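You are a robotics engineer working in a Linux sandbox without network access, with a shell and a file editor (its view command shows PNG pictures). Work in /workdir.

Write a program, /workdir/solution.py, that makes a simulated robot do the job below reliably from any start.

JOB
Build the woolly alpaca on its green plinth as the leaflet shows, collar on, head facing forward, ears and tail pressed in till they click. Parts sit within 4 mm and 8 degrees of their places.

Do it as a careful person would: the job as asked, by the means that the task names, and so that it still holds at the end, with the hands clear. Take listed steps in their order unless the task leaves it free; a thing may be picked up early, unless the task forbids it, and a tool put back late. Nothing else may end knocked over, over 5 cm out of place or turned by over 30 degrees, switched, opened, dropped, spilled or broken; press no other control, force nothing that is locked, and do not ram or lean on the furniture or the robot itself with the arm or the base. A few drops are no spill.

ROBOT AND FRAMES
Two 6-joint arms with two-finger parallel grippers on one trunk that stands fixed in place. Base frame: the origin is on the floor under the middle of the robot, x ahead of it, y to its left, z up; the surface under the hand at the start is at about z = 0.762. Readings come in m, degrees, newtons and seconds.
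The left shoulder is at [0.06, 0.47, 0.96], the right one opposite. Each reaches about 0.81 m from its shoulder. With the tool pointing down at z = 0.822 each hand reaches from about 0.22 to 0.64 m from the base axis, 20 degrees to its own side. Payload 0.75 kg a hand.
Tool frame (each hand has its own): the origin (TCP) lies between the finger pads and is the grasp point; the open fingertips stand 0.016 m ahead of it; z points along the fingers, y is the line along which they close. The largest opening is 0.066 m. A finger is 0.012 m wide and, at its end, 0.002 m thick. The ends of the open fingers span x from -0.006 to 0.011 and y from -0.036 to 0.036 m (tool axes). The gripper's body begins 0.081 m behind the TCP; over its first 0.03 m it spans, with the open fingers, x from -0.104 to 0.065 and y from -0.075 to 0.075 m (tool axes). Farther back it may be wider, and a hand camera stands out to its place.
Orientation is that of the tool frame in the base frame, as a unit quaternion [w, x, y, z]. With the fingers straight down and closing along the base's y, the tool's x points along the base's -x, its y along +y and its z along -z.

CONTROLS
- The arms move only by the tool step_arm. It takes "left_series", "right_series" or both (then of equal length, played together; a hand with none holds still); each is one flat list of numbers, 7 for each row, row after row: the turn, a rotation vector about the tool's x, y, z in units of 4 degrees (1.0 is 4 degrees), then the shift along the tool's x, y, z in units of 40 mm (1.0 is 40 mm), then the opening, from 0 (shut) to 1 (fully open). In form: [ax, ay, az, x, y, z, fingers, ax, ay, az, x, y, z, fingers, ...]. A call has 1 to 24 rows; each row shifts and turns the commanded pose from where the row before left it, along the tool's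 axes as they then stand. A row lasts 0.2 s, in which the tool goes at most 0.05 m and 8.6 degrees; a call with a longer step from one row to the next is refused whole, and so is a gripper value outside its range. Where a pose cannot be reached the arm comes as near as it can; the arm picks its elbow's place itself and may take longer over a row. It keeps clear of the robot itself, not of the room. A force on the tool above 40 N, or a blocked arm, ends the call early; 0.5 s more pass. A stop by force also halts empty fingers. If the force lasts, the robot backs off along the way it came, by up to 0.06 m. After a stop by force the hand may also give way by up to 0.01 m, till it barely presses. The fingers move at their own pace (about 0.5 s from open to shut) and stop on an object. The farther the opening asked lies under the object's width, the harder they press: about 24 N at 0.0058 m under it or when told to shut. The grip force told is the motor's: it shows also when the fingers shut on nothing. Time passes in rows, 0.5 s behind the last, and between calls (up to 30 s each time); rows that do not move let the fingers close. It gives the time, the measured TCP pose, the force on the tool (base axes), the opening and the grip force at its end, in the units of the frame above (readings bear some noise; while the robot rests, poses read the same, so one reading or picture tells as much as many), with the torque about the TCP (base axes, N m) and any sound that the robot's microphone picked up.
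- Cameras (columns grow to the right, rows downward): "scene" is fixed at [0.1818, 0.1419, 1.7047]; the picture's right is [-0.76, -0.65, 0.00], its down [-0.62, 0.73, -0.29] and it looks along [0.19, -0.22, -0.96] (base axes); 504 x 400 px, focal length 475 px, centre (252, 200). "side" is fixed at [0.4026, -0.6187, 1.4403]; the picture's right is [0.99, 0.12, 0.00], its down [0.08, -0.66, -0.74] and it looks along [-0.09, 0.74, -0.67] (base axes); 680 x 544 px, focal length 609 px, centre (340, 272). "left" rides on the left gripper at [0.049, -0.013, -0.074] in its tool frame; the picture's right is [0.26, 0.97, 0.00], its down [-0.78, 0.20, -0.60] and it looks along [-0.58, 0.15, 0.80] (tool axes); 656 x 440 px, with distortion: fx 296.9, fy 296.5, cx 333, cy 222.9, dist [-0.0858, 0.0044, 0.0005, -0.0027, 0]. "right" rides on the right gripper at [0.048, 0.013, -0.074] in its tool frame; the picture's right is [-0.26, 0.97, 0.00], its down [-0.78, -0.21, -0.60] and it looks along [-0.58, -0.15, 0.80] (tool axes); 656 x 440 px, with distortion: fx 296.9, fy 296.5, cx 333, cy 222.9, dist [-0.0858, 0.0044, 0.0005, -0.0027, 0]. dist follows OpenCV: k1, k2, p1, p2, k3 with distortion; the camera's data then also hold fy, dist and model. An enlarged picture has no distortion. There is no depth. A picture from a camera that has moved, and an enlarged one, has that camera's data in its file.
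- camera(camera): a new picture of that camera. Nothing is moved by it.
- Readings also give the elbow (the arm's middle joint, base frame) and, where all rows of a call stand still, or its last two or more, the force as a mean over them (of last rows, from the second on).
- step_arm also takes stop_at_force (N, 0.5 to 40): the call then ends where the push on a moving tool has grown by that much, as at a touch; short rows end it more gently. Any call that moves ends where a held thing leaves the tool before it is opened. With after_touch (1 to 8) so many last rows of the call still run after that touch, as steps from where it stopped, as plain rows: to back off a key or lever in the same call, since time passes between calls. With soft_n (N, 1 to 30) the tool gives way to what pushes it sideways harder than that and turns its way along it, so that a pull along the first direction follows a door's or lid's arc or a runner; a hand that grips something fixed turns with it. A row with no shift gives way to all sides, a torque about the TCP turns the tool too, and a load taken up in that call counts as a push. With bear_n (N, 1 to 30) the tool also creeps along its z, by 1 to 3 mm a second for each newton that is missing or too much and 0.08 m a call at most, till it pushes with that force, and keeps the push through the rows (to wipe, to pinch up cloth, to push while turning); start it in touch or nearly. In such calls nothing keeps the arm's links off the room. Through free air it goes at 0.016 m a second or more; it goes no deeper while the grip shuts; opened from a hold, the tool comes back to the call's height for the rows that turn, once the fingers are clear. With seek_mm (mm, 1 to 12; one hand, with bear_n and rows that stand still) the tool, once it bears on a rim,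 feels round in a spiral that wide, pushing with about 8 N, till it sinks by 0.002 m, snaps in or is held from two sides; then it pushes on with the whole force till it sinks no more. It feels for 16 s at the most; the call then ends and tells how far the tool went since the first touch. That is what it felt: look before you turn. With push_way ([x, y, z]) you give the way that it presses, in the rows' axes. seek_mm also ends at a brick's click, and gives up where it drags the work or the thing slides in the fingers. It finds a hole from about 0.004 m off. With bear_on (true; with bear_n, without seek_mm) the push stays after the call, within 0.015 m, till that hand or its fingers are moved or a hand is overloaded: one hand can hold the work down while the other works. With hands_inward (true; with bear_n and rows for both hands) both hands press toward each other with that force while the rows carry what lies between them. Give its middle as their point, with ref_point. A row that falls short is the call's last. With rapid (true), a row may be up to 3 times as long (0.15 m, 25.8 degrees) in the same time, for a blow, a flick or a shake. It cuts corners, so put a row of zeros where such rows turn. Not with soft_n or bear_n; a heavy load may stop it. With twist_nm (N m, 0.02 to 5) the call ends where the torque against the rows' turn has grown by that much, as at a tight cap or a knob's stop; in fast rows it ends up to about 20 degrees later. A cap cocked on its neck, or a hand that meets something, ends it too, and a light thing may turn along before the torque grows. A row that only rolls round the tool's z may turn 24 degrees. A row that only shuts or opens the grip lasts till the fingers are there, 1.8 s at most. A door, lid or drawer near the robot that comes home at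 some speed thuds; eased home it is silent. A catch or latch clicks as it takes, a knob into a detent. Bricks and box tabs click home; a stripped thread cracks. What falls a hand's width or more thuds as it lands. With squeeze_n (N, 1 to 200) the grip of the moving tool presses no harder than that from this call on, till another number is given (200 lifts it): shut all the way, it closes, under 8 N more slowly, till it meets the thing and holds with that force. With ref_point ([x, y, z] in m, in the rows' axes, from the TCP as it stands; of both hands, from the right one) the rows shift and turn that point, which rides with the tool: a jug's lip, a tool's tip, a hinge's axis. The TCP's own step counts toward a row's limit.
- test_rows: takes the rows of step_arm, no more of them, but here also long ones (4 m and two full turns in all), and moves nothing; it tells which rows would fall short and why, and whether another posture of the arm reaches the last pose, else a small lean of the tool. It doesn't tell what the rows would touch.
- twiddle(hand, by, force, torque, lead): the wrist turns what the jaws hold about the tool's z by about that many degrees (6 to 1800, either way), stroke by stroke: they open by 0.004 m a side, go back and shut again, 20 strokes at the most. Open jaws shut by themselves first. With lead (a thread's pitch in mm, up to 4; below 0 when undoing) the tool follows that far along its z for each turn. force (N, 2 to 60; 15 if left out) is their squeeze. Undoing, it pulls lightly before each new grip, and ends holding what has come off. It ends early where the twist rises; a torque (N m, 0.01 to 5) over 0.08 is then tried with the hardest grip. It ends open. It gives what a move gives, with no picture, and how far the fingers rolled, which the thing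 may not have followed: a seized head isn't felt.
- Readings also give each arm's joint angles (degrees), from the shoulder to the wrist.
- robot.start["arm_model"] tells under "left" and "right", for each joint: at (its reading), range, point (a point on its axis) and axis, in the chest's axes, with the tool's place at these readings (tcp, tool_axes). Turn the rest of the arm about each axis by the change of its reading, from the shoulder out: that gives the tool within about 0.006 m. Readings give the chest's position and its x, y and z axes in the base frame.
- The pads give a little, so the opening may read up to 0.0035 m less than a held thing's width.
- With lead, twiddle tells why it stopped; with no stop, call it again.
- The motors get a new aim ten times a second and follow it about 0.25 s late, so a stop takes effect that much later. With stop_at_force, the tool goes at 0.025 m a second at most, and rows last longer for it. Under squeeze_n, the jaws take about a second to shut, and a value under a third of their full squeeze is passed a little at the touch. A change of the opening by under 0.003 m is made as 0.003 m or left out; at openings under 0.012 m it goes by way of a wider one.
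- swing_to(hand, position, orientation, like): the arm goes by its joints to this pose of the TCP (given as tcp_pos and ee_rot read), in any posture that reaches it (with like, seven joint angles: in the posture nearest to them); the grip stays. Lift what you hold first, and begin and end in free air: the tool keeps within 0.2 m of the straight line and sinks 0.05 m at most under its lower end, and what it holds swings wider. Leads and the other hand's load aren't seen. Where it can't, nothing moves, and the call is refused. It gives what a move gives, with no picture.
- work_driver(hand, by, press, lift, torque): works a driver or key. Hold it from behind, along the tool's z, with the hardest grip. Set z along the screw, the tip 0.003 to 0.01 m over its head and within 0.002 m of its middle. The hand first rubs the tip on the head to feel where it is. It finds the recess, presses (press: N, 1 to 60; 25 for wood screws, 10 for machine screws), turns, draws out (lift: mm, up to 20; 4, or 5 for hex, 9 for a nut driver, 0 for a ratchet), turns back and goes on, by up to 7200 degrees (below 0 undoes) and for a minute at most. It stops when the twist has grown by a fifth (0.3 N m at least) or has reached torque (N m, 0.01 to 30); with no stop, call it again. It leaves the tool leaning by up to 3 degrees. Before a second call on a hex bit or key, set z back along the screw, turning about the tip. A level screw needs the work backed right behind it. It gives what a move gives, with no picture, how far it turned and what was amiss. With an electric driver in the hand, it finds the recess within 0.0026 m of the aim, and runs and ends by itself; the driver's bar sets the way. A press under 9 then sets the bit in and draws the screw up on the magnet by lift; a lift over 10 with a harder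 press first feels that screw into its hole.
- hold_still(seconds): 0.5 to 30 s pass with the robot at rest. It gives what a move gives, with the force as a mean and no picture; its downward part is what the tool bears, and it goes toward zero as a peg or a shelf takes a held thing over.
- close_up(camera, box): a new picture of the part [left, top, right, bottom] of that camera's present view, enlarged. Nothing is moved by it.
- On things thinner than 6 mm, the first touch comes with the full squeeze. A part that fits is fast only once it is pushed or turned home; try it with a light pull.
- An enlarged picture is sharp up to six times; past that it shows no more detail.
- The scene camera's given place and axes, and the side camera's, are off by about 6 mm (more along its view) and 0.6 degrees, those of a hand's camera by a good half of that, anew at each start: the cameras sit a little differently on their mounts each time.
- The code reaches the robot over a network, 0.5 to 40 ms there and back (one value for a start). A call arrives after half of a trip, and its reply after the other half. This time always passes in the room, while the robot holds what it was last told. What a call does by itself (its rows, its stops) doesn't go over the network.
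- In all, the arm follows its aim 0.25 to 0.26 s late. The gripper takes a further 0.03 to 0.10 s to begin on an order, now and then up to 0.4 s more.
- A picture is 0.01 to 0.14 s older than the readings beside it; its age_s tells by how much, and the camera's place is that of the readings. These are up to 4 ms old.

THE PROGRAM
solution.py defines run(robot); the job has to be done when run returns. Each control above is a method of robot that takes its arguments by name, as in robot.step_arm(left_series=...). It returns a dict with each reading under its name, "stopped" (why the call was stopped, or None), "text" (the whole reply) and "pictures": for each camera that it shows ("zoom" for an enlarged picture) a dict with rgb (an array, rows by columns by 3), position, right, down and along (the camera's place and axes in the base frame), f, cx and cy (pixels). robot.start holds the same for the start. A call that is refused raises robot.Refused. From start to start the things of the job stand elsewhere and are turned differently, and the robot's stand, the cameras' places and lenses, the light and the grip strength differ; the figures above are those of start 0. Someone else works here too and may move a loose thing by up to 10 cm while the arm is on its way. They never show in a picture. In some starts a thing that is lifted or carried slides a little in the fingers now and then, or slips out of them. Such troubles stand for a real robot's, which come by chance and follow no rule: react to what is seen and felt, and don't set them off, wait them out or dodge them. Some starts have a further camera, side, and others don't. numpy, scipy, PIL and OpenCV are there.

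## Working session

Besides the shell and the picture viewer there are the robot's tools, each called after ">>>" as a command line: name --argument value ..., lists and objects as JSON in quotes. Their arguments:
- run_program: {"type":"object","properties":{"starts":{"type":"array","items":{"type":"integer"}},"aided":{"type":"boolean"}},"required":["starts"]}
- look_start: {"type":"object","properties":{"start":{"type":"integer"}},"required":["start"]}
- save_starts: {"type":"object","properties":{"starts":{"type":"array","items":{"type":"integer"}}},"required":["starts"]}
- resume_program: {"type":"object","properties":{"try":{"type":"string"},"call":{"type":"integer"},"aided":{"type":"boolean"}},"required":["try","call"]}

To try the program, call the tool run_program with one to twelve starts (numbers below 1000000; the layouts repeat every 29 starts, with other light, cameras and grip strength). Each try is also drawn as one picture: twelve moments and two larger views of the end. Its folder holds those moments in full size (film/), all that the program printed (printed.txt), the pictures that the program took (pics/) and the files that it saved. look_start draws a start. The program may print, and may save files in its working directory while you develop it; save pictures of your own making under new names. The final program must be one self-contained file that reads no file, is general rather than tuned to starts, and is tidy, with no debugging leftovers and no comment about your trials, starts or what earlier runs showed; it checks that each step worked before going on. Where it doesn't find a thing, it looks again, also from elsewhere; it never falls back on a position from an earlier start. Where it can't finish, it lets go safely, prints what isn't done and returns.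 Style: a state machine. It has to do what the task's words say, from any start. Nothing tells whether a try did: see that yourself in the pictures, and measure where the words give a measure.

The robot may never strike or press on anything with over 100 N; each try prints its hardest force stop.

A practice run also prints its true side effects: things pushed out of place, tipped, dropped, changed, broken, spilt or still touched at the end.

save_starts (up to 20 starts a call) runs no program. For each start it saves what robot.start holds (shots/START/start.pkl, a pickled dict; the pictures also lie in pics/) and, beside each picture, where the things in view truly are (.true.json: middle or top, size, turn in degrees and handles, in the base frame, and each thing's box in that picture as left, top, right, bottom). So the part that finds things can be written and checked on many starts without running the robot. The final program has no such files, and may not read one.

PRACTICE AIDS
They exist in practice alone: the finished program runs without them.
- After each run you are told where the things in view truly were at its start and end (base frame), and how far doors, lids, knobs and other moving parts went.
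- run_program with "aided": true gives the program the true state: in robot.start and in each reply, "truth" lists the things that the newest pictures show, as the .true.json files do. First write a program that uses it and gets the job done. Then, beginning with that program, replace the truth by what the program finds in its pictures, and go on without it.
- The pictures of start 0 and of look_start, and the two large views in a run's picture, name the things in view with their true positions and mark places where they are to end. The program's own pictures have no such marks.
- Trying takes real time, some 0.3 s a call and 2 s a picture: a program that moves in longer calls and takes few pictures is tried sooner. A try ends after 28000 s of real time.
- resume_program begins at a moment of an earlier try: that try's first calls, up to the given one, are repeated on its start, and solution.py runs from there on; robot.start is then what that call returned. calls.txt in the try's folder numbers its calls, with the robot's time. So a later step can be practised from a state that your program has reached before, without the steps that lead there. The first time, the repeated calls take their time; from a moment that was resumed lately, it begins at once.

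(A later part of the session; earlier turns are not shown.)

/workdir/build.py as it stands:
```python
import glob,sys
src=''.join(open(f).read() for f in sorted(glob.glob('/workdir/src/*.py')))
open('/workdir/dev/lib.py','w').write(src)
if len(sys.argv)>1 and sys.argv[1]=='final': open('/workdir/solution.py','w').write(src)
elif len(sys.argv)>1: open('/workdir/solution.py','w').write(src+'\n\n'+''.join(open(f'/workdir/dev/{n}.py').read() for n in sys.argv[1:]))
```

```bash
cd /workdir; sed -n 676,858p solution.py; ls runs/029_start129/pics | tail -8; ls *.png dev/*.png 2>/dev/null; ls pics | head
```

```text
        belief.covariance = (covariance + covariance.T) / 2


# ----------------------------------------------------------------------------------------------
# The kit. Each part's origin lies on the face that it sits on, z up, x toward the alpaca's nose.
# ----------------------------------------------------------------------------------------------

LEG_HOLES = [(x, y, 22.0) for x in (40.0, -40.0) for y in (13.0, -13.0)]
RACK_HOLES = [(x, y, 24.0) for x in (24.0, -24.0) for y in (27.0, -27.0)]
EAR_HOLES = [(-5.0, y, 32.0) for y in (9.5, -9.5)]
NECK_HOLE, TAIL_HOLE = (40.0, 0.0, 44.0), (-46.0, 0.0, 44.0)
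LEG_LENGTH, NECK_LENGTH = 55.0, 56.0

# The leaflet's steps: the part, what it goes onto, and where.
STEPS = [("leg", "plinth", LEG_HOLES), ("body", "plinth", [(0, 0, 22 + LEG_LENGTH)]), ("tail", "body", [TAIL_HOLE]),
         ("neck", "body", [NECK_HOLE]), ("collar", "body", [NECK_HOLE]), ("head", "neck", [(0, 0, NECK_LENGTH)]),
         ("ear", "head", EAR_HOLES)]
Seat = namedtuple("Seat", "name base local")


def seats_on(name, base, holes):
    """The seats for a kind of part. The body fits its legs either way round."""
    return [Seat(name, base, pose(rot_z(turn), np.array(hole) * MM))
            for hole in holes for turn in ((0, math.pi) if name == "body" else (0,))]


def slab(half_x, half_y, radius, height):
    return Shape().solid([(z, half_x - 0.25, half_y - 0.25, radius) for z in (0.25, height - 0.25)], creases=(1,))


def plinth_shape():
    shape = slab(75, 42, 13.8, 22)
    for place in LEG_HOLES:
        shape.hole(*place, 4.1, 0.9)
    return shape.paint(GREEN, [(x, y, 22) for x in (-64, 0, 64) for y in (-32, 0, 32)])


def parts_rack_shape():
    shape = slab(45, 50, 4.2, 24)
    for place, half in zip(RACK_HOLES, (3.3, 2.9, 6.4, 2.9)):
        shape.hole(*place, half, 1.1, square=half > 6)
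    return shape


def leg_shape():
    return (Shape().solid([(-15, 2.4), (-13, 4), (0, 4)], unseen=(2,))
            .solid([(0, 7.25), (11, 7.25)], creases=(1,))
            .solid([(11, 6.85), (LEG_LENGTH, 6.85)], creases=(1,), unseen=(0,))
            .solid([(LEG_LENGTH, 4), (63.5, 4), (65.5, 2.4)], unseen=(0,))
            .paint(WOOD, circle(6.9, 25, 4) + circle(6.9, 45, 4)))


def body_shape():
    shape, band = Shape(), pose(rot_y(math.pi / 2), (0, 0, 22))
    for x, y, _ in LEG_HOLES:
        shape.hole(x, y, 0, 4.1, 0.9, below=True)
    return (shape.solid([(z, 59.8, 21.7, 11) for z in (0.3, 43.8)], creases=(1,), unseen=(0,), tolerance=0.2)
            .solid([(z, 62, 23.9, 12.5) for z in (1.5, 40.5)], cue=HUE_EDGE, tolerance=0.7)
            .solid([(x, 24.2, 25.2, 4) for x in (-27.5, 17.5)], band, cue=HUE_EDGE, tolerance=0.7)
            .hole(*NECK_HOLE, 6.15, 0.9, square=True).hole(*TAIL_HOLE, 3.05, 0.9)
            .paint(WHITE, [(x, y, z) for x in (-20, 10) for y, z in ((0, 46.5), (25.5, 22), (-25.5, 22), (0, -2.5))])
            .paint(WOOD, [(x, y, z) for x in (-36, 26) for y in (-12, 12) for z in (0, 44)]))


def neck_shape():
    return (Shape().solid([(z, 5.8, 5.8, 0) for z in (-14, 0)], unseen=(1,), tolerance=0.15)
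            .solid([(0, 11), (NECK_LENGTH, 11)], creases=(1,))
            .solid([(3, 12.05), (54, 12.05)], cue=HUE_EDGE, tolerance=0.5)
            .solid([(z, 5.8, 5.8, 0) for z in (NECK_LENGTH, 68)], creases=(1,), tolerance=0.15)
            .paint(WHITE, circle(12.2, 28)).paint(WOOD, [(0, 0, 68.2), (0, 0, -14.2)]))


def head_shape():
    skull = [(z, 18 - d, 17 - d, 6.8 - d) for z, d in ((0, 0.6), (1.5, 0), (30.3, 0), (31.7, 0.5))]
    muzzle = [(z, 10.5 - d, 10 - d, 5.2 - d) for z, d in ((0, 2.5), (1, 1), (3.5, 0), (16, 0), (18.5, 1), (19.5, 2.5))]
    shape = Shape().solid(skull, creases=(3,), tolerance=0.3).solid(muzzle, pose(p=(26.5, 0, 0)), tolerance=0.4)
    for place in EAR_HOLES:
        shape.hole(*place, 2.55, 0.8)
    shape.hole(0, 0, 0, 6.15, 0.9, square=True, below=True)
    return shape.paint(WHITE, circle(6, 32, 2) + circle(12, 32, 2) + circle(12, 0, 4) + circle(18, 22, 4)[1:])


def ear_shape():
    return (Shape().solid([(-10, 1.7), (-9.2, 2.45), (0, 2.45)], unseen=(2,))
            .solid([(0, 4.5), (6, 5.95), (12, 6.2), (18, 5.5), (24, 4), (30, 1)], creases=(0,))
            .paint(WOOD, circle(6, 6, 5) + circle(5.6, 18, 5)))


def tail_shape():
    pompom = [(15.4 - 12.3 * math.cos(a), 12.3 * math.sin(a)) for a in np.linspace(0.15, math.pi - 0.15, 10)]
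    return (Shape().solid([(-12, 2.2), (-11.2, 2.95), (0, 2.95)], unseen=(2,))
            .solid([(0, 5.2), (5, 5.2)], creases=(0,), unseen=(1,))
            .solid(pompom, cue=HUE_EDGE, tolerance=0.9)
            .paint(WHITE, circle(12.4, 15.4) + circle(8.8, 24.2, 5) + circle(8.8, 6.6, 5)))


def collar_shape():
    shape = Shape().solid([(0, 17.2), (1.3, 18.4), (9.7, 18.4), (11, 17.2)], cue=HUE_EDGE, tolerance=0.3)
    rim = ring_points([(10.6, 12.8)], 8, None)[0]
    top = np.broadcast_to(UP, rim.shape)
    shape.add_edges(rim, np.roll(rim, -1, axis=0), top, top, True, ANY_EDGE, 0.4)
    shape.pieces = []
    for k in range(6):
        shape.block([(z, 2.2, 8, 0) for z in (0.5, 10.5)], pose(rot_z(k * math.pi / 3)) @ pose(p=(14.2, 0, 0)))
    return shape.paint(RED, circle(15, 11))


def leaflet_shape():
    """The leaning sheet; its origin is the middle of its front foot, x away from the reader."""
    shape = Shape()
    for low in np.arange(-210, 210, 105):
        shape.boxes((0, 0, 193, low, low + 105), (265, 149, 155, low, low + 105))
    rim = np.array([(34, 210, 60), (0, 210, 0), (0, -210, 0), (34, -210, 60)]) * MM
    face = np.broadcast_to(unit((-265, 0, 150)), (3, 3))
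    shape.add_edges(rim[:-1], rim[1:], face, face, True, ANY_EDGE, 0.8)
    along = np.linspace(-200, 200, 9)
    return shape.paint(WHITE, [(4, y, 8) for y in along]).paint(WOOD, [(-9, y, 0) for y in along])


SHAPES = {"plinth": plinth_shape(), "leg rack": slab(45, 50, 4.2, 24), "parts rack": parts_rack_shape(),
          "leg": leg_shape(), "body": body_shape(), "neck": neck_shape(), "head": head_shape(),
          "ear": ear_shape(), "tail": tail_shape(), "collar": collar_shape(), "leaflet": leaflet_shape()}


def hub(thing):
    """The point, in its own frame, that a thing is best told by and turned about."""
    return np.array(HANDLING[thing.name].grip) * MM if thing.name in HANDLING else np.zeros(3)


def middle(thing):
    return apply(thing.world, (thing.shape.corners.min(0) + thing.shape.corners.max(0)) / 2)


def resting(thing, roll, pitch, yaw, spot):
    """The thing's pose when it rests on the table with its hub over the spot."""
    R = rot_z(yaw) @ rot_y(pitch * DEG) @ rot_x(roll * DEG)
    return pose(R, (*(spot[:2] - (R @ hub(thing))[:2]), TABLE_Z - (thing.shape.corners @ R[2]).min()))


# How each thing can rest on the table, the usual way first: rolled about x and pitched about y by these degrees,
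# and alike again after a turn of so many.
RESTS = {
    "leaflet": [(0, 0, 360)], "plinth": [(0, 0, 180)], "parts rack": [(0, 0, 360)], "leg rack": [(0, 0, 180)],
    "body": [(0, 0, 360), (90, 0, 360), (-90, 0, 360), (180, 0, 360)],
    "head": [(0, 0, 360), (90, 0, 360), (-90, 0, 360), (180, 0, 360), (0, -90, 360)],
    "collar": [(0, 0, 1)], "neck": [(0, 0, 90), (0, 90, 360)], "leg": [(0, 90, 360)],
    "tail": [(0, 69, 360), (0, 105, 360), (0, 20, 360)], "ear": [(0, 90, 360), (0, 70, 360), (0, 110, 360)],
}

# How each part is handled (millimetres and degrees).
#   grip, width: where the fingers take it, and how wide it is there; spins: from how many sides they can;
#   depth: how far the fingertips reach past the grip; tilt: the best angle of the fingers to its axis;
#   turns: in how many ways it fits its seat; travel: how far it slides into its seat;
#   mouth: how far above its seat it has to be lined up; entry: the point that leads;
#   wriggle: how far it may be turned to and fro where it sticks.
Handling = namedtuple("Handling", "grip width spins depth tilt turns travel mouth entry wriggle")
HANDLING = {
    "leg": Handling((0, 0, 40), 13.7, 24, 11, 45, 24, 15, 15, (0, 0, -15), 5),
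    "body": Handling((0, 0, 31), 50.5, 2, 10, 15, 1, 10.5, 10.5, (0, 0, 0), 1),
    "tail": Handling((0, 0, 15), 24.6, 24, 9, 55, 24, 12, 12, (0, 0, -12), 4),
    "neck": Handling((0, 0, 36), 24.1, 24, 11, 45, 4, 14, 14, (0, 0, -14), 9),
    "collar": Handling((0, 0, 8), 38.0, 24, 8, 25, 24, 68, 60, (0, 0, 0), 6),
    "head": Handling((2, 0, 19), 34.0, 2, 9, 25, 1, 12, 12, (0, 0, 0), 7),
    "ear": Handling((0, 0, 13), 12.4, 24, 6, 65, 24, 10, 10, (0, 0, -10), 4),
}

# Further ways to pinch a part, good enough to move it: the middle, the width and the line of closing.
# A round part that lies is taken with its x pointing up.
OTHER_PINCHES = {
    "ear": [((0, 0, z), width, rot_z(a * DEG) @ (0, 1, 0))
            for z, width in ((11, 12.4), (4, 12.0), (21, 11.0), (-6, 4.9)) for a in (0, 14, -14, 26, -26)]
    + [((0, y, 10), 40.0, rot_x(a * DEG) @ UP)
       for y, a in ((0, 0), (3, 0), (-3, 0), (2, 9), (2, -9), (-2, 9), (-2, -9))],
    "tail": [((0, 0, 15), 24.6, rot_z(a * DEG) @ rot_y(b * DEG) @ UP)
             for a in range(0, 360, 20) for b in (38, 48, 60, 75)] + [((0, 0, 15), 24.6, (0, 1, 0))],
    "leg": [((0, 0, 28), 13.7, (0, 1, 0))],
    "neck": [((0, 0, 28), 24.1, (0, 1, 0))],
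    "head": [((9.5, 0, 11), 55.0, (1, 0, 0)), ((0, 0, 3), 34.0, (0, 1, 0))]
    + [((0, y, 16), 32.0, UP) for y in (13, -13)],
    "body": [((-5, 0, 7), 50.5, (0, 1, 0))] + [((-5, y, 22), 48.5, UP) for y in (18, -18)],
}


670_zoom.json
670_zoom.png
671_zoom.json
671_zoom.png
673_zoom.json
673_zoom.png
675_zoom.json
675_zoom.png
lay0.png
lay1.png
```

```bash
cd /workdir; python3 - <<'E'
import cv2,glob,json
fs=sorted(glob.glob('runs/029_start129/pics/*_zoom.png'))
ims=[cv2.imread(f) for f in fs[-2:]]
print(fs[-2:],[i.shape for i in ims])
import numpy as np
h=min(i.shape[0] for i in ims)
cv2.imwrite('m.png',np.hstack([cv2.resize(i,(int(i.shape[1]*h/i.shape[0]),h)) for i in ims]))
E
ls runs/001_start0/pics | head -30; ls runs | head -20
```

```text
['runs/029_start129/pics/673_zoom.png', 'runs/029_start129/pics/675_zoom.png'] [(444, 656, 3), (444, 656, 3)]
002_start1
004_start0
005_start0
006_start0
007_start0
008_start13
008_start29
008_start4
008_start8
009_start0
009_start4
010_start0
010_start4
011_start0
011_start4
012_start19
012_start4
013_start0
013_start14
013_start17ls: cannot access 'runs/001_start0/pics': No such file or directory
```

View /workdir/m.png

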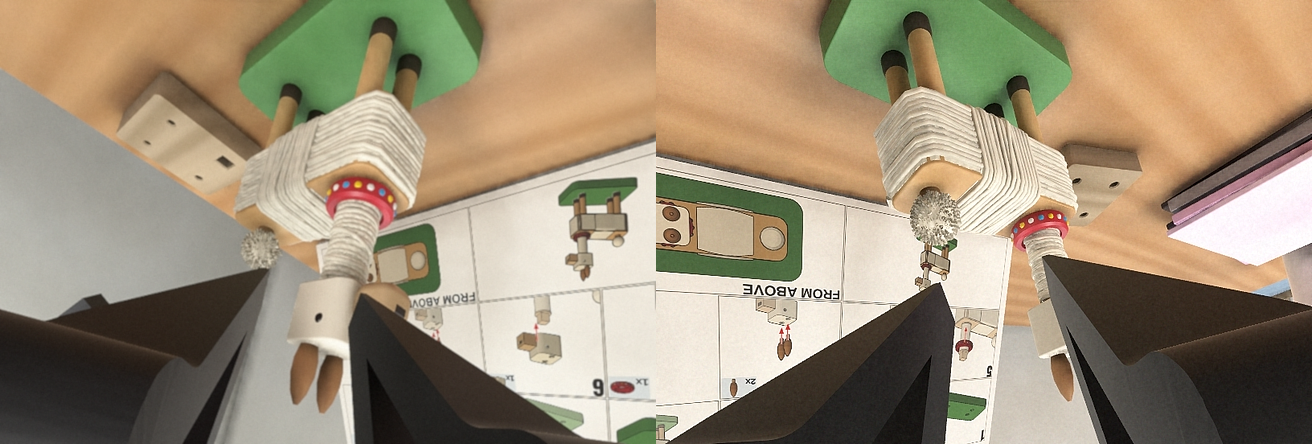

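>>> run_program --starts '[135,136,137,138,139,140,141,142]'

```text
start 135: the program ran to its end; ended at 578 s after 542 calls; force stops 0; side effects: none; picture: runs/030_start135/film.png
truly, at the start (base frame, m): alpaca plinth middle [0.456, 0.014, 0.773], turned 78.0 degrees; alpaca leg middle [0.364, 0.208, 0.811], turned -67.0 degrees; alpaca leg middle [0.413, 0.229, 0.811], turned -67.0 degrees; alpaca leg middle [0.382, 0.164, 0.811], turned -67.0 degrees; alpaca leg middle [0.432, 0.185, 0.811], turned -67.0 degrees; alpaca body middle [0.299, 0.055, 0.786], turned -169.0 degrees; alpaca neck middle [0.247, -0.026, 0.803], turned -88.0 degrees; beaded collar middle [0.294, -0.202, 0.767], turned -53.0 degrees; alpaca head middle [0.312, -0.12, 0.778], turned -79.0 degrees; alpaca ear middle [0.489, -0.138, 0.768], turned 74.0 degrees; alpaca ear middle [0.503, -0.188, 0.768], turned -83.0 degrees; pompom tail middle [0.528, -0.237, 0.771], turned -14.0 degrees; leg rack middle [0.398, 0.196, 0.774], turned -67.0 degrees; parts rack middle [0.415, -0.2, 0.774], turned -90.0 degrees; woolly alpaca leaflet middle [0.681, -0.026, 0.895], turned -84.0 degrees; folder middle [0.345, 0.479, 0.81], turned -88.0 degrees
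truly, at the end (base frame, m): alpaca plinth middle [0.456, 0.014, 0.773], turned 78.0 degrees; alpaca leg middle [0.451, 0.056, 0.809], turned -69.0 degrees; alpaca leg middle [0.477, 0.05, 0.809], turned 136.0 degrees; alpaca leg middle [0.46, -0.028, 0.809], turned 136.0 degrees; alpaca leg middle [0.435, -0.023, 0.809], turned 157.0 degrees; alpaca body middle [0.456, 0.014, 0.86], turned 78.0 degrees; alpaca neck middle [0.464, 0.053, 0.91], turned 168.0 degrees; beaded collar middle [0.464, 0.053, 0.887], turned 161.0 degrees; alpaca head middle [0.467, 0.065, 0.954], turned 77.0 degrees; alpaca ear middle [0.473, 0.048, 0.98], turned -137.0 degrees; alpaca ear middle [0.454, 0.052, 0.98], turned -149.0 degrees; pompom tail middle [0.446, -0.031, 0.89], turned -144.0 degrees; folder middle [0.345, 0.479, 0.81], turned -88.0 degrees; folder middle [0.345, 0.483, 0.8], turned -93.0 degrees; folder middle [0.345, 0.501, 0.79], turned -85.0 degrees; folder middle [0.345, 0.491, 0.778], turned -92.0 degrees

start 136: the program ran to its end; ended at 1074 s after 861 calls; force stops 0; side effects: none; picture: runs/030_start136/film.png
truly, at the start (base frame, m): alpaca plinth middle [0.465, 0.047, 0.773], turned -90.0 degrees; alpaca leg middle [0.506, 0.218, 0.811], turned -72.0 degrees; alpaca leg middle [0.557, 0.235, 0.811], turned -72.0 degrees; alpaca leg middle [0.52, 0.173, 0.811], turned -72.0 degrees; alpaca leg middle [0.572, 0.189, 0.811], turned -72.0 degrees; alpaca body middle [0.389, 0.232, 0.786], turned -61.0 degrees; alpaca neck middle [0.575, -0.179, 0.803], turned 131.0 degrees; beaded collar middle [0.351, -0.128, 0.767], turned -177.0 degrees; alpaca head middle [0.39, -0.039, 0.778], turned -90.0 degrees; alpaca ear middle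 [0.383, -0.188, 0.768], turned -125.0 degrees; alpaca ear middle [0.466, -0.07, 0.768], turned 166.0 degrees; pompom tail middle [0.588, -0.117, 0.771], turned 30.0 degrees; paste tub lid middle [0.41, 0.802, 0.908], turned -90.0 degrees; paste tub middle [0.41, 0.802, 0.836], turned -90.0 degrees; folder middle [0.395, 0.551, 0.79], turned -85.0 degrees; folder middle [0.395, 0.529, 0.81], turned -88.0 degrees
truly, at the end (base frame, m): alpaca plinth middle [0.464, 0.048, 0.773], turned -90.0 degrees; alpaca leg middle [0.451, 0.088, 0.809], turned -87.0 degrees; alpaca leg middle [0.477, 0.088, 0.809], turned -120.0 degrees; alpaca leg middle [0.451, 0.008, 0.809], turned -45.0 degrees; alpaca leg middle [0.477, 0.008, 0.809], turned -58.0 degrees; alpaca body middle [0.464, 0.049, 0.86], turned 90.0 degrees; alpaca neck middle [0.464, 0.089, 0.91], turned 90.0 degrees; beaded collar middle [0.464, 0.089, 0.887], turned -164.0 degrees; alpaca head middle [0.464, 0.1, 0.954], turned 90.0 degrees; alpaca ear middle [0.474, 0.085, 0.98], turned -141.0 degrees; alpaca ear middle [0.455, 0.085, 0.98], turned 143.0 degrees; pompom tail middle [0.464, 0.003, 0.89], turned 150.0 degrees; folder middle [0.395, 0.529, 0.81], turned -88.0 degrees; folder middle [0.395, 0.533, 0.8], turned -93.0 degrees; folder middle [0.395, 0.551, 0.79], turned -85.0 degrees; folder middle [0.395, 0.541, 0.778], turned -92.0 degrees

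start 137: the program ran to its end; ended at 885 s after 725 calls; force stops 0; side effects: none; picture: runs/030_start137/film.png
truly, at the start (base frame, m): alpaca plinth middle [0.485, 0.03, 0.773], turned -90.0 degrees; alpaca leg middle [0.449, 0.21, 0.811], turned -61.0 degrees; alpaca leg middle [0.497, 0.236, 0.811], turned -61.0 degrees; alpaca leg middle [0.473, 0.168, 0.811], turned -61.0 degrees; alpaca leg middle [0.52, 0.194, 0.811], turned -61.0 degrees; alpaca body middle [0.337, 0.146, 0.786], turned -93.0 degrees; alpaca neck middle [0.309, -0.138, 0.803], turned -154.0 degrees; beaded collar middle [0.387, 0.009, 0.767], turned 132.0 degrees; alpaca head middle [0.308, -0.029, 0.778], turned -116.0 degrees; alpaca ear middle [0.42, -0.142, 0.768], turned -96.0 degrees; alpaca ear middle [0.552, 0.004, 0.768], turned 154.0 degrees; pompom tail middle [0.373, -0.042, 0.771], turned -132.0 degrees; parts rack middle [0.48, -0.122, 0.774], turned -89.0 degrees; leg rack middle [0.485, 0.202, 0.774], turned -61.0 degrees; woolly alpaca leaflet middle [0.731, 0.052, 0.895], turned -92.0 degrees
truly, at the end (base frame, m): alpaca plinth middle [0.486, 0.028, 0.773], turned -90.0 degrees; alpaca leg middle [0.473, -0.012, 0.809], turned 163.0 degrees; alpaca leg middle [0.473, 0.068, 0.809], turned -89.0 degrees; alpaca leg middle [0.499, -0.012, 0.809], turned 179.0 degrees; alpaca leg middle [0.5, 0.068, 0.809], turned -59.0 degrees; alpaca body middle [0.486, 0.029, 0.86], turned 90.0 degrees; alpaca neck middle [0.486, 0.069, 0.91], turned 1.0 degrees; beaded collar middle [0.487, 0.068, 0.887], turned 118.0 degrees; alpaca head middle [0.486, 0.081, 0.954], turned 91.0 degrees; alpaca ear middle [0.496, 0.066, 0.98], turned 110.0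 degrees; alpaca ear middle [0.477, 0.066, 0.98], turned 46.0 degrees; pompom tail middle [0.487, -0.017, 0.89], turned 61.0 degrees; folder middle [0.395, 0.529, 0.81], turned -88.0 degrees; folder middle [0.395, 0.533, 0.8], turned -93.0 degrees; folder middle [0.395, 0.551, 0.79], turned -85.0 degrees; folder middle [0.395, 0.541, 0.778], turned -92.0 degrees

start 138: the program ran to its end; ended at 666 s after 585 calls; force stops 0; side effects: none; picture: runs/030_start138/film.png
truly, at the start (base frame, m): alpaca plinth middle [0.47, 0.052, 0.773], turned -179.0 degrees; alpaca leg middle [0.451, 0.238, 0.811], turned -127.0 degrees; alpaca leg middle [0.494, 0.206, 0.811], turned -127.0 degrees; alpaca leg middle [0.422, 0.2, 0.811], turned -127.0 degrees; alpaca leg middle [0.465, 0.168, 0.811], turned -127.0 degrees; alpaca body middle [0.331, 0.198, 0.786], turned -82.0 degrees; alpaca neck middle [0.366, -0.137, 0.803], turned 91.0 degrees; beaded collar middle [0.347, -0.165, 0.767], turned 178.0 degrees; alpaca head middle [0.32, -0.057, 0.778], turned 85.0 degrees; alpaca ear middle [0.34, -0.128, 0.768], turned -100.0 degrees; alpaca ear middle [0.569, -0.08, 0.768], turned -146.0 degrees; pompom tail middle [0.398, -0.185, 0.771], turned 4.0 degrees; leg rack middle [0.458, 0.203, 0.774], turned -127.0 degrees; parts rack middle [0.465, -0.15, 0.774], turned -90.0 degrees
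truly, at the end (base frame, m): alpaca plinth middle [0.469, 0.053, 0.773], turned -178.0 degrees; alpaca leg middle [0.429, 0.038, 0.809], turned -131.0 degrees; alpaca leg middle [0.509, 0.04, 0.809], turned -11.0 degrees; alpaca leg middle [0.428, 0.064, 0.809], turned 60.0 degrees; alpaca leg middle [0.508, 0.067, 0.809], turned 93.0 degrees; alpaca body middle [0.469, 0.053, 0.86], turned -179.0 degrees; alpaca neck middle [0.429, 0.051, 0.91], turned 92.0 degrees; beaded collar middle [0.428, 0.052, 0.887], turned -61.0 degrees; alpaca head middle [0.417, 0.051, 0.954], turned -178.0 degrees; alpaca ear middle [0.432, 0.042, 0.98], turned -136.0 degrees; alpaca ear middle [0.431, 0.061, 0.98], turned -87.0 degrees; pompom tail middle [0.515, 0.054, 0.89], turned 35.0 degrees; folder middle [0.395, 0.529, 0.81], turned -88.0 degrees; folder middle [0.395, 0.533, 0.8], turned -93.0 degrees; folder middle [0.395, 0.551, 0.79], turned -85.0 degrees; folder middle [0.395, 0.541, 0.778], turned -92.0 degrees

start 139: the program ran to its end; ended at 665 s after 610 calls; force stops 0; side effects: none; picture: runs/030_start139/film.png
truly, at the start (base frame, m): alpaca plinth middle [0.495, 0.018, 0.773], turned -2.0 degrees; alpaca leg middle [0.495, 0.214, 0.811], turned -75.0 degrees; alpaca leg middle [0.548, 0.228, 0.811], turned -75.0 degrees; alpaca leg middle [0.507, 0.168, 0.811], turned -75.0 degrees; alpaca leg middle [0.56, 0.181, 0.811], turned -75.0 degrees; alpaca body middle [0.319, 0.193, 0.786], turned -135.0 degrees; alpaca neck middle [0.338, -0.135, 0.803], turned 95.0 degrees; beaded collar middle [0.284, -0.129, 0.767], turned -140.0 degrees; alpaca head middle [0.317, 0.008, 0.778], turned 9.0 degrees; alpaca ear middle [0.45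, -0.077, 0.768], turned -163.0 degrees; alpaca ear middle [0.541, 0.098, 0.768], turned -22.0 degrees; pompom tail middle [0.238, 0.001, 0.771], turned -103.0 degrees; paste tub lid middle [0.36, 0.852, 0.908], turned -90.0 degrees; paste tub middle [0.36, 0.852, 0.836], turned -90.0 degrees; folder middle [0.345, 0.579, 0.81], turned -88.0 degrees; folder middle [0.345, 0.583, 0.8], turned -93.0 degrees
truly, at the end (base frame, m): alpaca plinth middle [0.495, 0.017, 0.773], turned -1.0 degrees; alpaca leg middle [0.456, 0.031, 0.809], turned 134.0 degrees; alpaca leg middle [0.536, 0.029, 0.809], turned -137.0 degrees; alpaca leg middle [0.535, 0.003, 0.809], turned 179.0 degrees; alpaca leg middle [0.455, 0.005, 0.809], turned -93.0 degrees; alpaca body middle [0.495, 0.017, 0.86], turned 179.0 degrees; alpaca neck middle [0.455, 0.018, 0.91], turned 89.0 degrees; beaded collar middle [0.455, 0.019, 0.887], turned -125.0 degrees; alpaca head middle [0.443, 0.019, 0.954], turned 179.0 degrees; alpaca ear middle [0.458, 0.009, 0.98], turned -140.0 degrees; alpaca ear middle [0.458, 0.028, 0.98], turned 133.0 degrees; pompom tail middle [0.541, 0.016, 0.89], turned -171.0 degrees; folder middle [0.345, 0.579, 0.81], turned -88.0 degrees; folder middle [0.345, 0.583, 0.8], turned -93.0 degrees; folder middle [0.345, 0.601, 0.79], turned -85.0 degrees; folder middle [0.345, 0.591, 0.778], turned -92.0 degrees

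start 140: the program ran to its end; ended at 577 s after 543 calls; force stops 0; side effects: none; picture: runs/030_start140/film.png
truly, at the start (base frame, m): alpaca plinth middle [0.516, 0.018, 0.773], turned -94.0 degrees; alpaca leg middle [0.492, 0.249, 0.811], turned -75.0 degrees; alpaca leg middle [0.544, 0.264, 0.811], turned -75.0 degrees; alpaca leg middle [0.505, 0.203, 0.811], turned -75.0 degrees; alpaca leg middle [0.557, 0.217, 0.811], turned -75.0 degrees; alpaca body middle [0.382, 0.25, 0.786], turned 95.0 degrees; alpaca neck middle [0.291, -0.124, 0.803], turned 103.0 degrees; beaded collar middle [0.352, -0.14, 0.767], turned -98.0 degrees; alpaca head middle [0.406, 0.007, 0.778], turned -2.0 degrees; alpaca ear middle [0.352, 0.061, 0.768], turned -90.0 degrees; alpaca ear middle [0.587, 0.105, 0.768], turned 93.0 degrees; pompom tail middle [0.356, -0.089, 0.771], turned -141.0 degrees; parts rack middle [0.465, -0.15, 0.774], turned -90.0 degrees; leg rack middle [0.525, 0.233, 0.774], turned -75.0 degrees
truly, at the end (base frame, m): alpaca plinth middle [0.515, 0.018, 0.773], turned -94.0 degrees; alpaca leg middle [0.499, -0.022, 0.809], turned 163.0 degrees; alpaca leg middle [0.531, 0.057, 0.809], turned -114.0 degrees; alpaca leg middle [0.525, -0.023, 0.809], turned 161.0 degrees; alpaca leg middle [0.505, 0.058, 0.809], turned -81.0 degrees; alpaca body middle [0.515, 0.018, 0.86], turned 86.0 degrees; alpaca neck middle [0.518, 0.057, 0.91], turned -94.0 degrees; beaded collar middle [0.518, 0.057, 0.887], turned -70.0 degrees; alpaca head middle [0.519, 0.069, 0.954], turned 86.0 degrees; alpaca ear middle [0.527, 0.054, 0.98], turned 132.0 degrees; alpaca ear middle [0.508, 0.055, 0.98], turned -176.0 degrees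; pompom tail middle [0.512, -0.028, 0.89], turned -73.0 degrees; folder middle [0.395, 0.529, 0.81], turned -88.0 degrees; folder middle [0.395, 0.533, 0.8], turned -93.0 degrees; folder middle [0.395, 0.551, 0.79], turned -85.0 degrees; folder middle [0.395, 0.541, 0.778], turned -92.0 degrees

start 141: the program ran to its end; ended at 679 s after 587 calls; force stops 0; side effects: none; picture: runs/030_start141/film.png
truly, at the start (base frame, m): alpaca plinth middle [0.397, 0.009, 0.773], turned -84.0 degrees; alpaca leg middle [0.415, 0.206, 0.811], turned -98.0 degrees; alpaca leg middle [0.469, 0.199, 0.811], turned -98.0 degrees; alpaca leg middle [0.409, 0.159, 0.811], turned -98.0 degrees; alpaca leg middle [0.462, 0.151, 0.811], turned -98.0 degrees; alpaca body middle [0.271, 0.141, 0.786], turned -65.0 degrees; alpaca neck middle [0.305, -0.179, 0.803], turned -136.0 degrees; beaded collar middle [0.53, -0.132, 0.767], turned -67.0 degrees; alpaca head middle [0.335, -0.114, 0.778], turned 177.0 degrees; alpaca ear middle [0.257, -0.034, 0.768], turned 53.0 degrees; alpaca ear middle [0.459, -0.14, 0.768], turned -51.0 degrees; pompom tail middle [0.474, -0.208, 0.771], turned 64.0 degrees; leg rack middle [0.439, 0.179, 0.774], turned -98.0 degrees; parts rack middle [0.402, -0.205, 0.774], turned -84.0 degrees; folder middle [0.345, 0.479, 0.81], turned -88.0 degrees; folder middle [0.345, 0.483, 0.8], turned -93.0 degrees
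truly, at the end (base frame, m): alpaca plinth middle [0.397, 0.008, 0.773], turned -84.0 degrees; alpaca leg middle [0.406, 0.049, 0.809], turned -114.0 degrees; alpaca leg middle [0.414, -0.03, 0.809], turned 110.0 degrees; alpaca leg middle [0.389, -0.033, 0.809], turned 141.0 degrees; alpaca leg middle [0.38, 0.047, 0.809], turned -127.0 degrees; alpaca body middle [0.397, 0.008, 0.86], turned -84.0 degrees; alpaca neck middle [0.401, -0.032, 0.91], turned 6.0 degrees; beaded collar middle [0.401, -0.031, 0.887], turned -45.0 degrees; alpaca head middle [0.403, -0.044, 0.954], turned -83.0 degrees; alpaca ear middle [0.41, -0.028, 0.98], turned -124.0 degrees; alpaca ear middle [0.392, -0.03, 0.98], turned -112.0 degrees; pompom tail middle [0.392, 0.054, 0.89], turned 126.0 degrees; folder middle [0.345, 0.479, 0.81], turned -88.0 degrees; folder middle [0.345, 0.483, 0.8], turned -93.0 degrees; folder middle [0.345, 0.501, 0.79], turned -85.0 degrees; folder middle [0.345, 0.491, 0.778], turned -92.0 degrees

start 142: the program ran to its end; ended at 734 s after 611 calls; force stops 0; side effects: none; picture: runs/030_start142/film.png
truly, at the start (base frame, m): alpaca plinth middle [0.487, 0.054, 0.773], turned 90.0 degrees; alpaca leg middle [0.473, 0.248, 0.811], turned -88.0 degrees; alpaca leg middle [0.527, 0.25, 0.811], turned -88.0 degrees; alpaca leg middle [0.474, 0.2, 0.811], turned -88.0 degrees; alpaca leg middle [0.528, 0.202, 0.811], turned -88.0 degrees; alpaca body middle [0.334, 0.04, 0.786], turned 172.0 degrees; alpaca neck middle [0.546, -0.153, 0.803], turned -108.0 degrees; beaded collar middle [0.592, 0.007, 0.767], turned -112.0 degrees; alpaca head middle [0.318, -0.163, 0.778], turned 113.0 degrees; alpaca ear middle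 [0.382, 0.143, 0.768], turned 54.0 degrees; alpaca ear middle [0.5, -0.109, 0.768], turned 107.0 degrees; pompom tail middle [0.403, -0.031, 0.771], turned -12.0 degrees; parts rack middle [0.484, -0.172, 0.774], turned -73.0 degrees; leg rack middle [0.5, 0.225, 0.774], turned -88.0 degrees
truly, at the end (base frame, m): alpaca plinth middle [0.488, 0.054, 0.773], turned 90.0 degrees; alpaca leg middle [0.501, 0.014, 0.809], turned 30.0 degrees; alpaca leg middle [0.501, 0.094, 0.809], turned -103.0 degrees; alpaca leg middle [0.475, 0.014, 0.809], turned 44.0 degrees; alpaca leg middle [0.474, 0.094, 0.809], turned -105.0 degrees; alpaca body middle [0.488, 0.054, 0.86], turned 90.0 degrees; alpaca neck middle [0.487, 0.094, 0.91], turned 0.0 degrees; beaded collar middle [0.487, 0.094, 0.887], turned -52.0 degrees; alpaca head middle [0.488, 0.106, 0.954], turned 90.0 degrees; alpaca ear middle [0.497, 0.091, 0.98], turned 140.0 degrees; alpaca ear middle [0.478, 0.091, 0.98], turned -159.0 degrees; pompom tail middle [0.488, 0.008, 0.89], turned -95.0 degrees; folder middle [0.395, 0.529, 0.81], turned -88.0 degrees; folder middle [0.395, 0.533, 0.8], turned -93.0 degrees; folder middle [0.395, 0.551, 0.79], turned -85.0 degrees; folder middle [0.395, 0.541, 0.778], turned -92.0 degrees
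```

```bash
cd /workdir; for d in runs/030_*; do echo "$d: $(cat $d/printed.txt | head -c 300)"; done; cat > dev/surveys.py <<'E'
import sys,glob
for d in sorted(glob.glob(f'/workdir/runs/{sys.argv[1]}_*')):
    L=[l.split() for l in open(d+'/calls.txt')]
    names=[l[3] if len(l)>3 else '' for l in L]
    out=[];i=0
    while i<len(names):
        j=i
        while j<len(names) and names[j]=='close_up': j+=1
        if j-i>=8: out.append(f'{L[i][0]}@{float(L[i][1]):.0f}')
        i=max(j,i+1)
    print(d[-12:],len(L),out, set(tuple(l[4:]) for l in L))
E
python3 dev/surveys.py 029; python3 dev/surveys.py 030; df -h /workdir | tail -1; du -sh runs
```

```text
runs/030_start135: 
runs/030_start136: 
runs/030_start137: 
runs/030_start138: 
runs/030_start139: 
runs/030_start140: 
runs/030_start141: 
runs/030_start142: 
029_start127 547 ['4@6'] {()}
029_start128 564 ['4@6'] {()}
029_start129 639 ['4@6', '265@365', '485@605'] {()}
029_start130 599 ['4@6'] {()}
029_start131 625 ['4@6', '496@579'] {()}
029_start132 590 ['4@7'] {()}
029_start133 711 ['4@7', '273@326', '295@385', '325@432', '384@498'] {()}
029_start134 613 ['4@6'] {()}
030_start135 542 ['4@7'] {()}
030_start136 861 ['4@6', '240@281', '526@622', '596@700', '609@720', '652@816', '692@879', '708@903', '734@932', '747@943', '796@1015'] {()}
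030_start137 725 ['4@6', '52@120', '87@182', '591@756', '619@782'] {()}
030_start138 585 ['4@6'] {()}
030_start139 610 [] {()}
030_start140 543 ['4@7'] {()}
030_start141 587 ['4@6'] {()}
030_start142 611 ['4@7'] {()}
/dev/vda        252G   13G   69G  16% /
11G	runs
```

View /workdir/runs/030_start136/film.png

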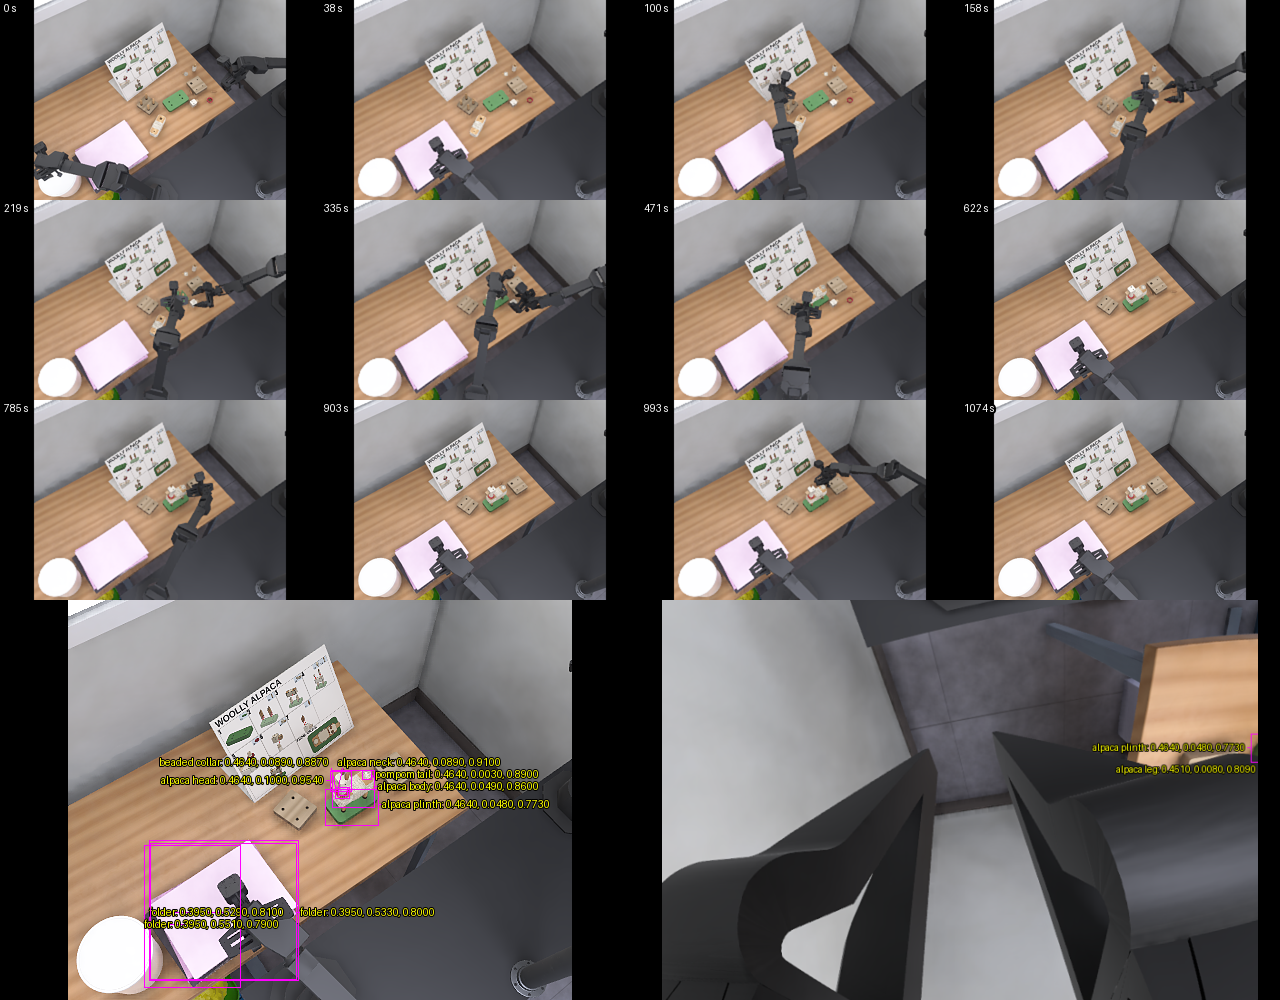

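```bash
cd /workdir; cp solution.py old/final_029.py; python3 build.py tools; wc -l solution.py; cat dev/s.sh; cat dev/tools.py | head -150
```

```text
2925 solution.py
#!/bin/bash
# summary of a run:  s.sh 015 [pattern]
for d in $(ls -d /workdir/runs/$1_start* | sort -V); do python3 - $d <<'P'
import sys,re
d=sys.argv[1];o=[]
for l in open(d+'/trace.txt'):
    m=re.match(r'\[(\d+)\] (.*)',l)
    if not m: o.append(l.strip()[:150]);continue
    n,t=m.groups();w=t.split()
    if w[0]=='PLAN': o.append('|%s %s%s%s'%(n,w[1],w[2][0].upper(),'>T' if w[4]=='table' else ''))
    elif w[0]=='RESULT': o.append(('ok' if w[2]=='True' else 'BAD')+('' if w[-1]=='0' else 'm'+w[-1]))
    elif w[0]=='==' and w[1] in('SURVEY','RECOVER','GIVE_UP','INSPECT') and n!='0': o.append(w[1][:4]+n)
    elif w[0] in('HALTED','REFUSED','CRASH'): o.append(t[:70])
    elif w[0]=='REPLY': o.append(w[1] if w[2]=='None' else t[:80])
    elif w[0] in('locate','lock') and 'False' in t and 'no-'+w[1] not in o[-4:]: o.append('no-'+w[1])
    elif w[0]=='END': o.append('END%s w%d c%d'%(n,float(w[2]),float(w[4])))
print(d.split('/')[-1],' '.join(o))
P
cat $d/printed.txt | head -3
done
import pickle,time,os,copyreg,json,traceback,resource
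np.set_printoptions(precision=2,suppress=True,linewidth=200)
U=np.repeat([MM,DEG],3)
class Log:
    def __init__(s,robot): s.r=robot;s.start=robot.start;s.Refused=robot.Refused;s.n=0;s.L=[];s.f=open('trace.txt','w');s.clock=0;s.truth=[]
    def __getattr__(s,n):
        def f(**k):
            try: r=getattr(s.r,n)(**k)
            except s.Refused as e: note('REFUSED',n,e);raise
            s.n+=1;s.clock=r.get('clock',s.clock)
            for p in r.get('pictures',{}).values(): p['call']=s.n
            s.L.append((n,k,{a:b for a,b in r.items() if a not in('pictures','text')}))
            if r.get('heard') or r.get('stopped'): note('REPLY',r.get('heard'),r.get('stopped'))
            s.truth=r.get('truth',[]) or s.truth
            return r
        return f
LOG=None
def note(*a):
    print('[%d]'%LOG.n,*[('%.2f'%x if isinstance(x,float) else x) for x in a],file=LOG.f,flush=True)
def draw(shot,things,blockers):
    im=np.clip(shot.rgb[:,:,::-1],0,255).astype(np.uint8).copy();S=Solids(blockers)
    for t in things:
        if not len(t.shape.edges): continue
        s=edge_samples(shot,t,S,6,150)
        if not len(s.points): continue
        for a,c in zip(shot.project(apply(t.world,s.points))[0],s.cues): cv2.circle(im,tuple(int(x*16) for x in a),12,[(255,255,0),(255,0,255),(0,255,255)][c],-1,cv2.LINE_AA,4)
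    return im
def snapshot(w,shots,targets):
    frames=list(dict.fromkeys([f for t in w.kit+w.blockers()+list(w.belief.slots) for f in t.chain()]));ix={f:i for i,f in enumerate(frames)}
    return dict(frames=[(f.name,ix.get(f.parent),f.local,getattr(f,'reading',None),getattr(f,'errors',None),w.belief.slots.get(f)) for f in frames],cov=w.belief.covariance.copy(),
      shots=[(s.lens,ix[s.camera],cv2.imencode('.jpg',np.clip(s.rgb[:,:,::-1],0,255).astype(np.uint8),[1,97,cv2.IMWRITE_JPEG_SAMPLING_FACTOR,cv2.IMWRITE_JPEG_SAMPLING_FACTOR_444])[1]) for s in shots],targets=[ix[t] for t in targets],kit=[ix[t] for t in w.kit],lost=[ix[t] for t in w.lost],
      clutter=[t.shape.pieces[0].facets for t in w.clutter],arms=[dict(tool=ix[a.tool],camera=ix[a.camera],linkage=ix[a.linkage],shoulder=ix[a.shoulder],width=a.width,held=ix.get(a.held)) for a in w.arms],overhead=ix[w.overhead],truth=LOG.truth)
def hook(cls,name):
    def deco(f):
        g=getattr(cls,name);setattr(cls,name,lambda *a,**k: f(g,*a,**k))
    return deco
@hook(Workplace,'study')
def _(g,self,shots,targets=()):
    os.makedirs('ov',exist_ok=True);n=shots[0].lens['call'];f='ov/%04d.pkl'%n
    if not os.path.exists(f): pickle.dump(snapshot(self,shots,targets),open(f,'wb'))
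    before={t:t.world for t in targets};t0=time.process_time();sc=g(self,shots,targets)
    note('study',[s.lens['call'] for s in shots],' '.join('%s%s=%.2f'%('*'*(t in targets),t.name,v) for t,v in sc.items() if t in targets or v<.55),*[(twist_between(before[t],t.world)/U).round(1) for t in targets[-2:]],'%.1fs'%(time.process_time()-t0))
    for s in shots: cv2.imwrite('ov/%04d.jpg'%s.lens['call'],draw(s,self.things,self.blockers()),[1,85])
    return sc
@hook(Workplace,'locate')
def _(g,self,shot,thing,rests,least):
    r=g(self,shot,thing,rests,least);note('locate',thing.name,len(rests),float(r),thing not in self.lost,(apply(thing.world,hub(thing))/MM).round(),'tilt %.0f'%(angle_between(thing.world[:3,2],UP)/DEG));return r
@hook(Workplace,'lock_on')
def _(g,self,arm,shot,things):
    os.makedirs('ov',exist_ok=True);n=shot.lens['call'];pickle.dump(snapshot(self,[shot],[]),open('ov/%04d.pkl'%n,'wb'))
    r=g(self,arm,shot,things);note('lock',r,np.degrees(arm.linkage.errors).round(1));return r
@hook(Workplace,'locate_in_socket')
def _(g,self,shot,part): g(self,shot,part);note('socket',part.name,part not in self.lost)
@hook(Arm,'settle')
def _(g,self,goal,point,tolerance,*a,**k):
    n=LOG.n;m=self.miss(goal,point);r=g(self,goal,point,tolerance,*a,**k);note('settle',r,LOG.n-n,(m/U).round(1)[:3],'->',(self.miss(goal,point)/U).round(1));return r
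@hook(Arm,'nudge')
def _(g,self,goal,point,push=None):
    m=self.miss(goal,point);b=self.angles;c=self.drive.command;tr=self.drive.trim;g(self,goal,point,push);self.force=np.array(LOG.L[-1][2][self.hand+'_ft_force']);NUD.append((LOG.n,self.hand,push,b,c,tr,STEP[0],self.angles,self.force))
    note('  n',push,(m/U).round(1)[:3],'->',(self.miss(goal,point)/U).round(1),'F',self.force.round(),*(['h %.1f'%(JOB.height()/MM)] if JOB.holding else []))
NUD=[];STEP=[0]
@hook(Drive,'best_step')
def _(g,*a): STEP[0]=g(*a);return STEP[0]
@hook(Arm,'grip')
def _(g,self,o): g(self,o);note('grip',o/MM,self.width/MM)
@hook(Workplace,'travel')
def _(g,self,arm,goal):
    t=time.process_time();g(self,arm,goal);note('travel',arm.hand,np.degrees(goal).round(),'err',np.degrees(arm.angles-goal).round(1),'%.1fs'%(time.process_time()-t))
for _s in State:
    if _s is not State.DONE:
        @hook(Job,_s.name.lower())
        def _(g,self,_s=_s):
            global JOB
            JOB=self;t=time.process_time();note('==',_s.name)
            try: r=g(self)
            except Halted as e: note('HALTED',e);raise
            if r is State.SHOVE: note('SHOVE',self.part.name,self.arm.hand,(middle(self.part)/MM).round(),((self.setting.seat.local-self.part.world)[:3,3]/MM).round(),(self.part.world@self.grasp.hold.pose)[:3,2],'%.1fs'%(time.process_time()-t))
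            if r is State.REACH: note('PLAN',self.part.name,self.arm.hand,'to',self.setting.seat.name,(self.setting.seat.local[:3,3]/MM).round(),'tilt %.0f open %.0f w %.0f'%(math.copysign(math.acos(-self.grasp.hold.pose[2,2])/DEG,-self.grasp.hold.pose[2,0]),self.grasp.opening/MM,self.grasp.hold.width),'%.1fs'%(time.process_time()-t))
            if _s is State.CHECK and self.setting.seat.base is not TABLE: o,a=offset_from(self.setting.seat,self.part);note('RESULT',self.part.name,self.part in self.seated,(o/MM).round(1),a/DEG,'click',self.arm.clicked,'misses',self.misses)
            return r
def run(robot):
    global LOG
    LOG=Log(robot);t=time.time()
    try: Job(LOG).run()
    except Exception: note('CRASH',traceback.format_exc());raise
    finally: pickle.dump(NUD,open('nud.pkl','wb'));pickle.dump(LOG.L,open('log.pkl','wb'));note('END wall',time.time()-t,'cpu',time.process_time(),'clock',LOG.clock,'MB',resource.getrusage(0).ru_maxrss//1000)
```

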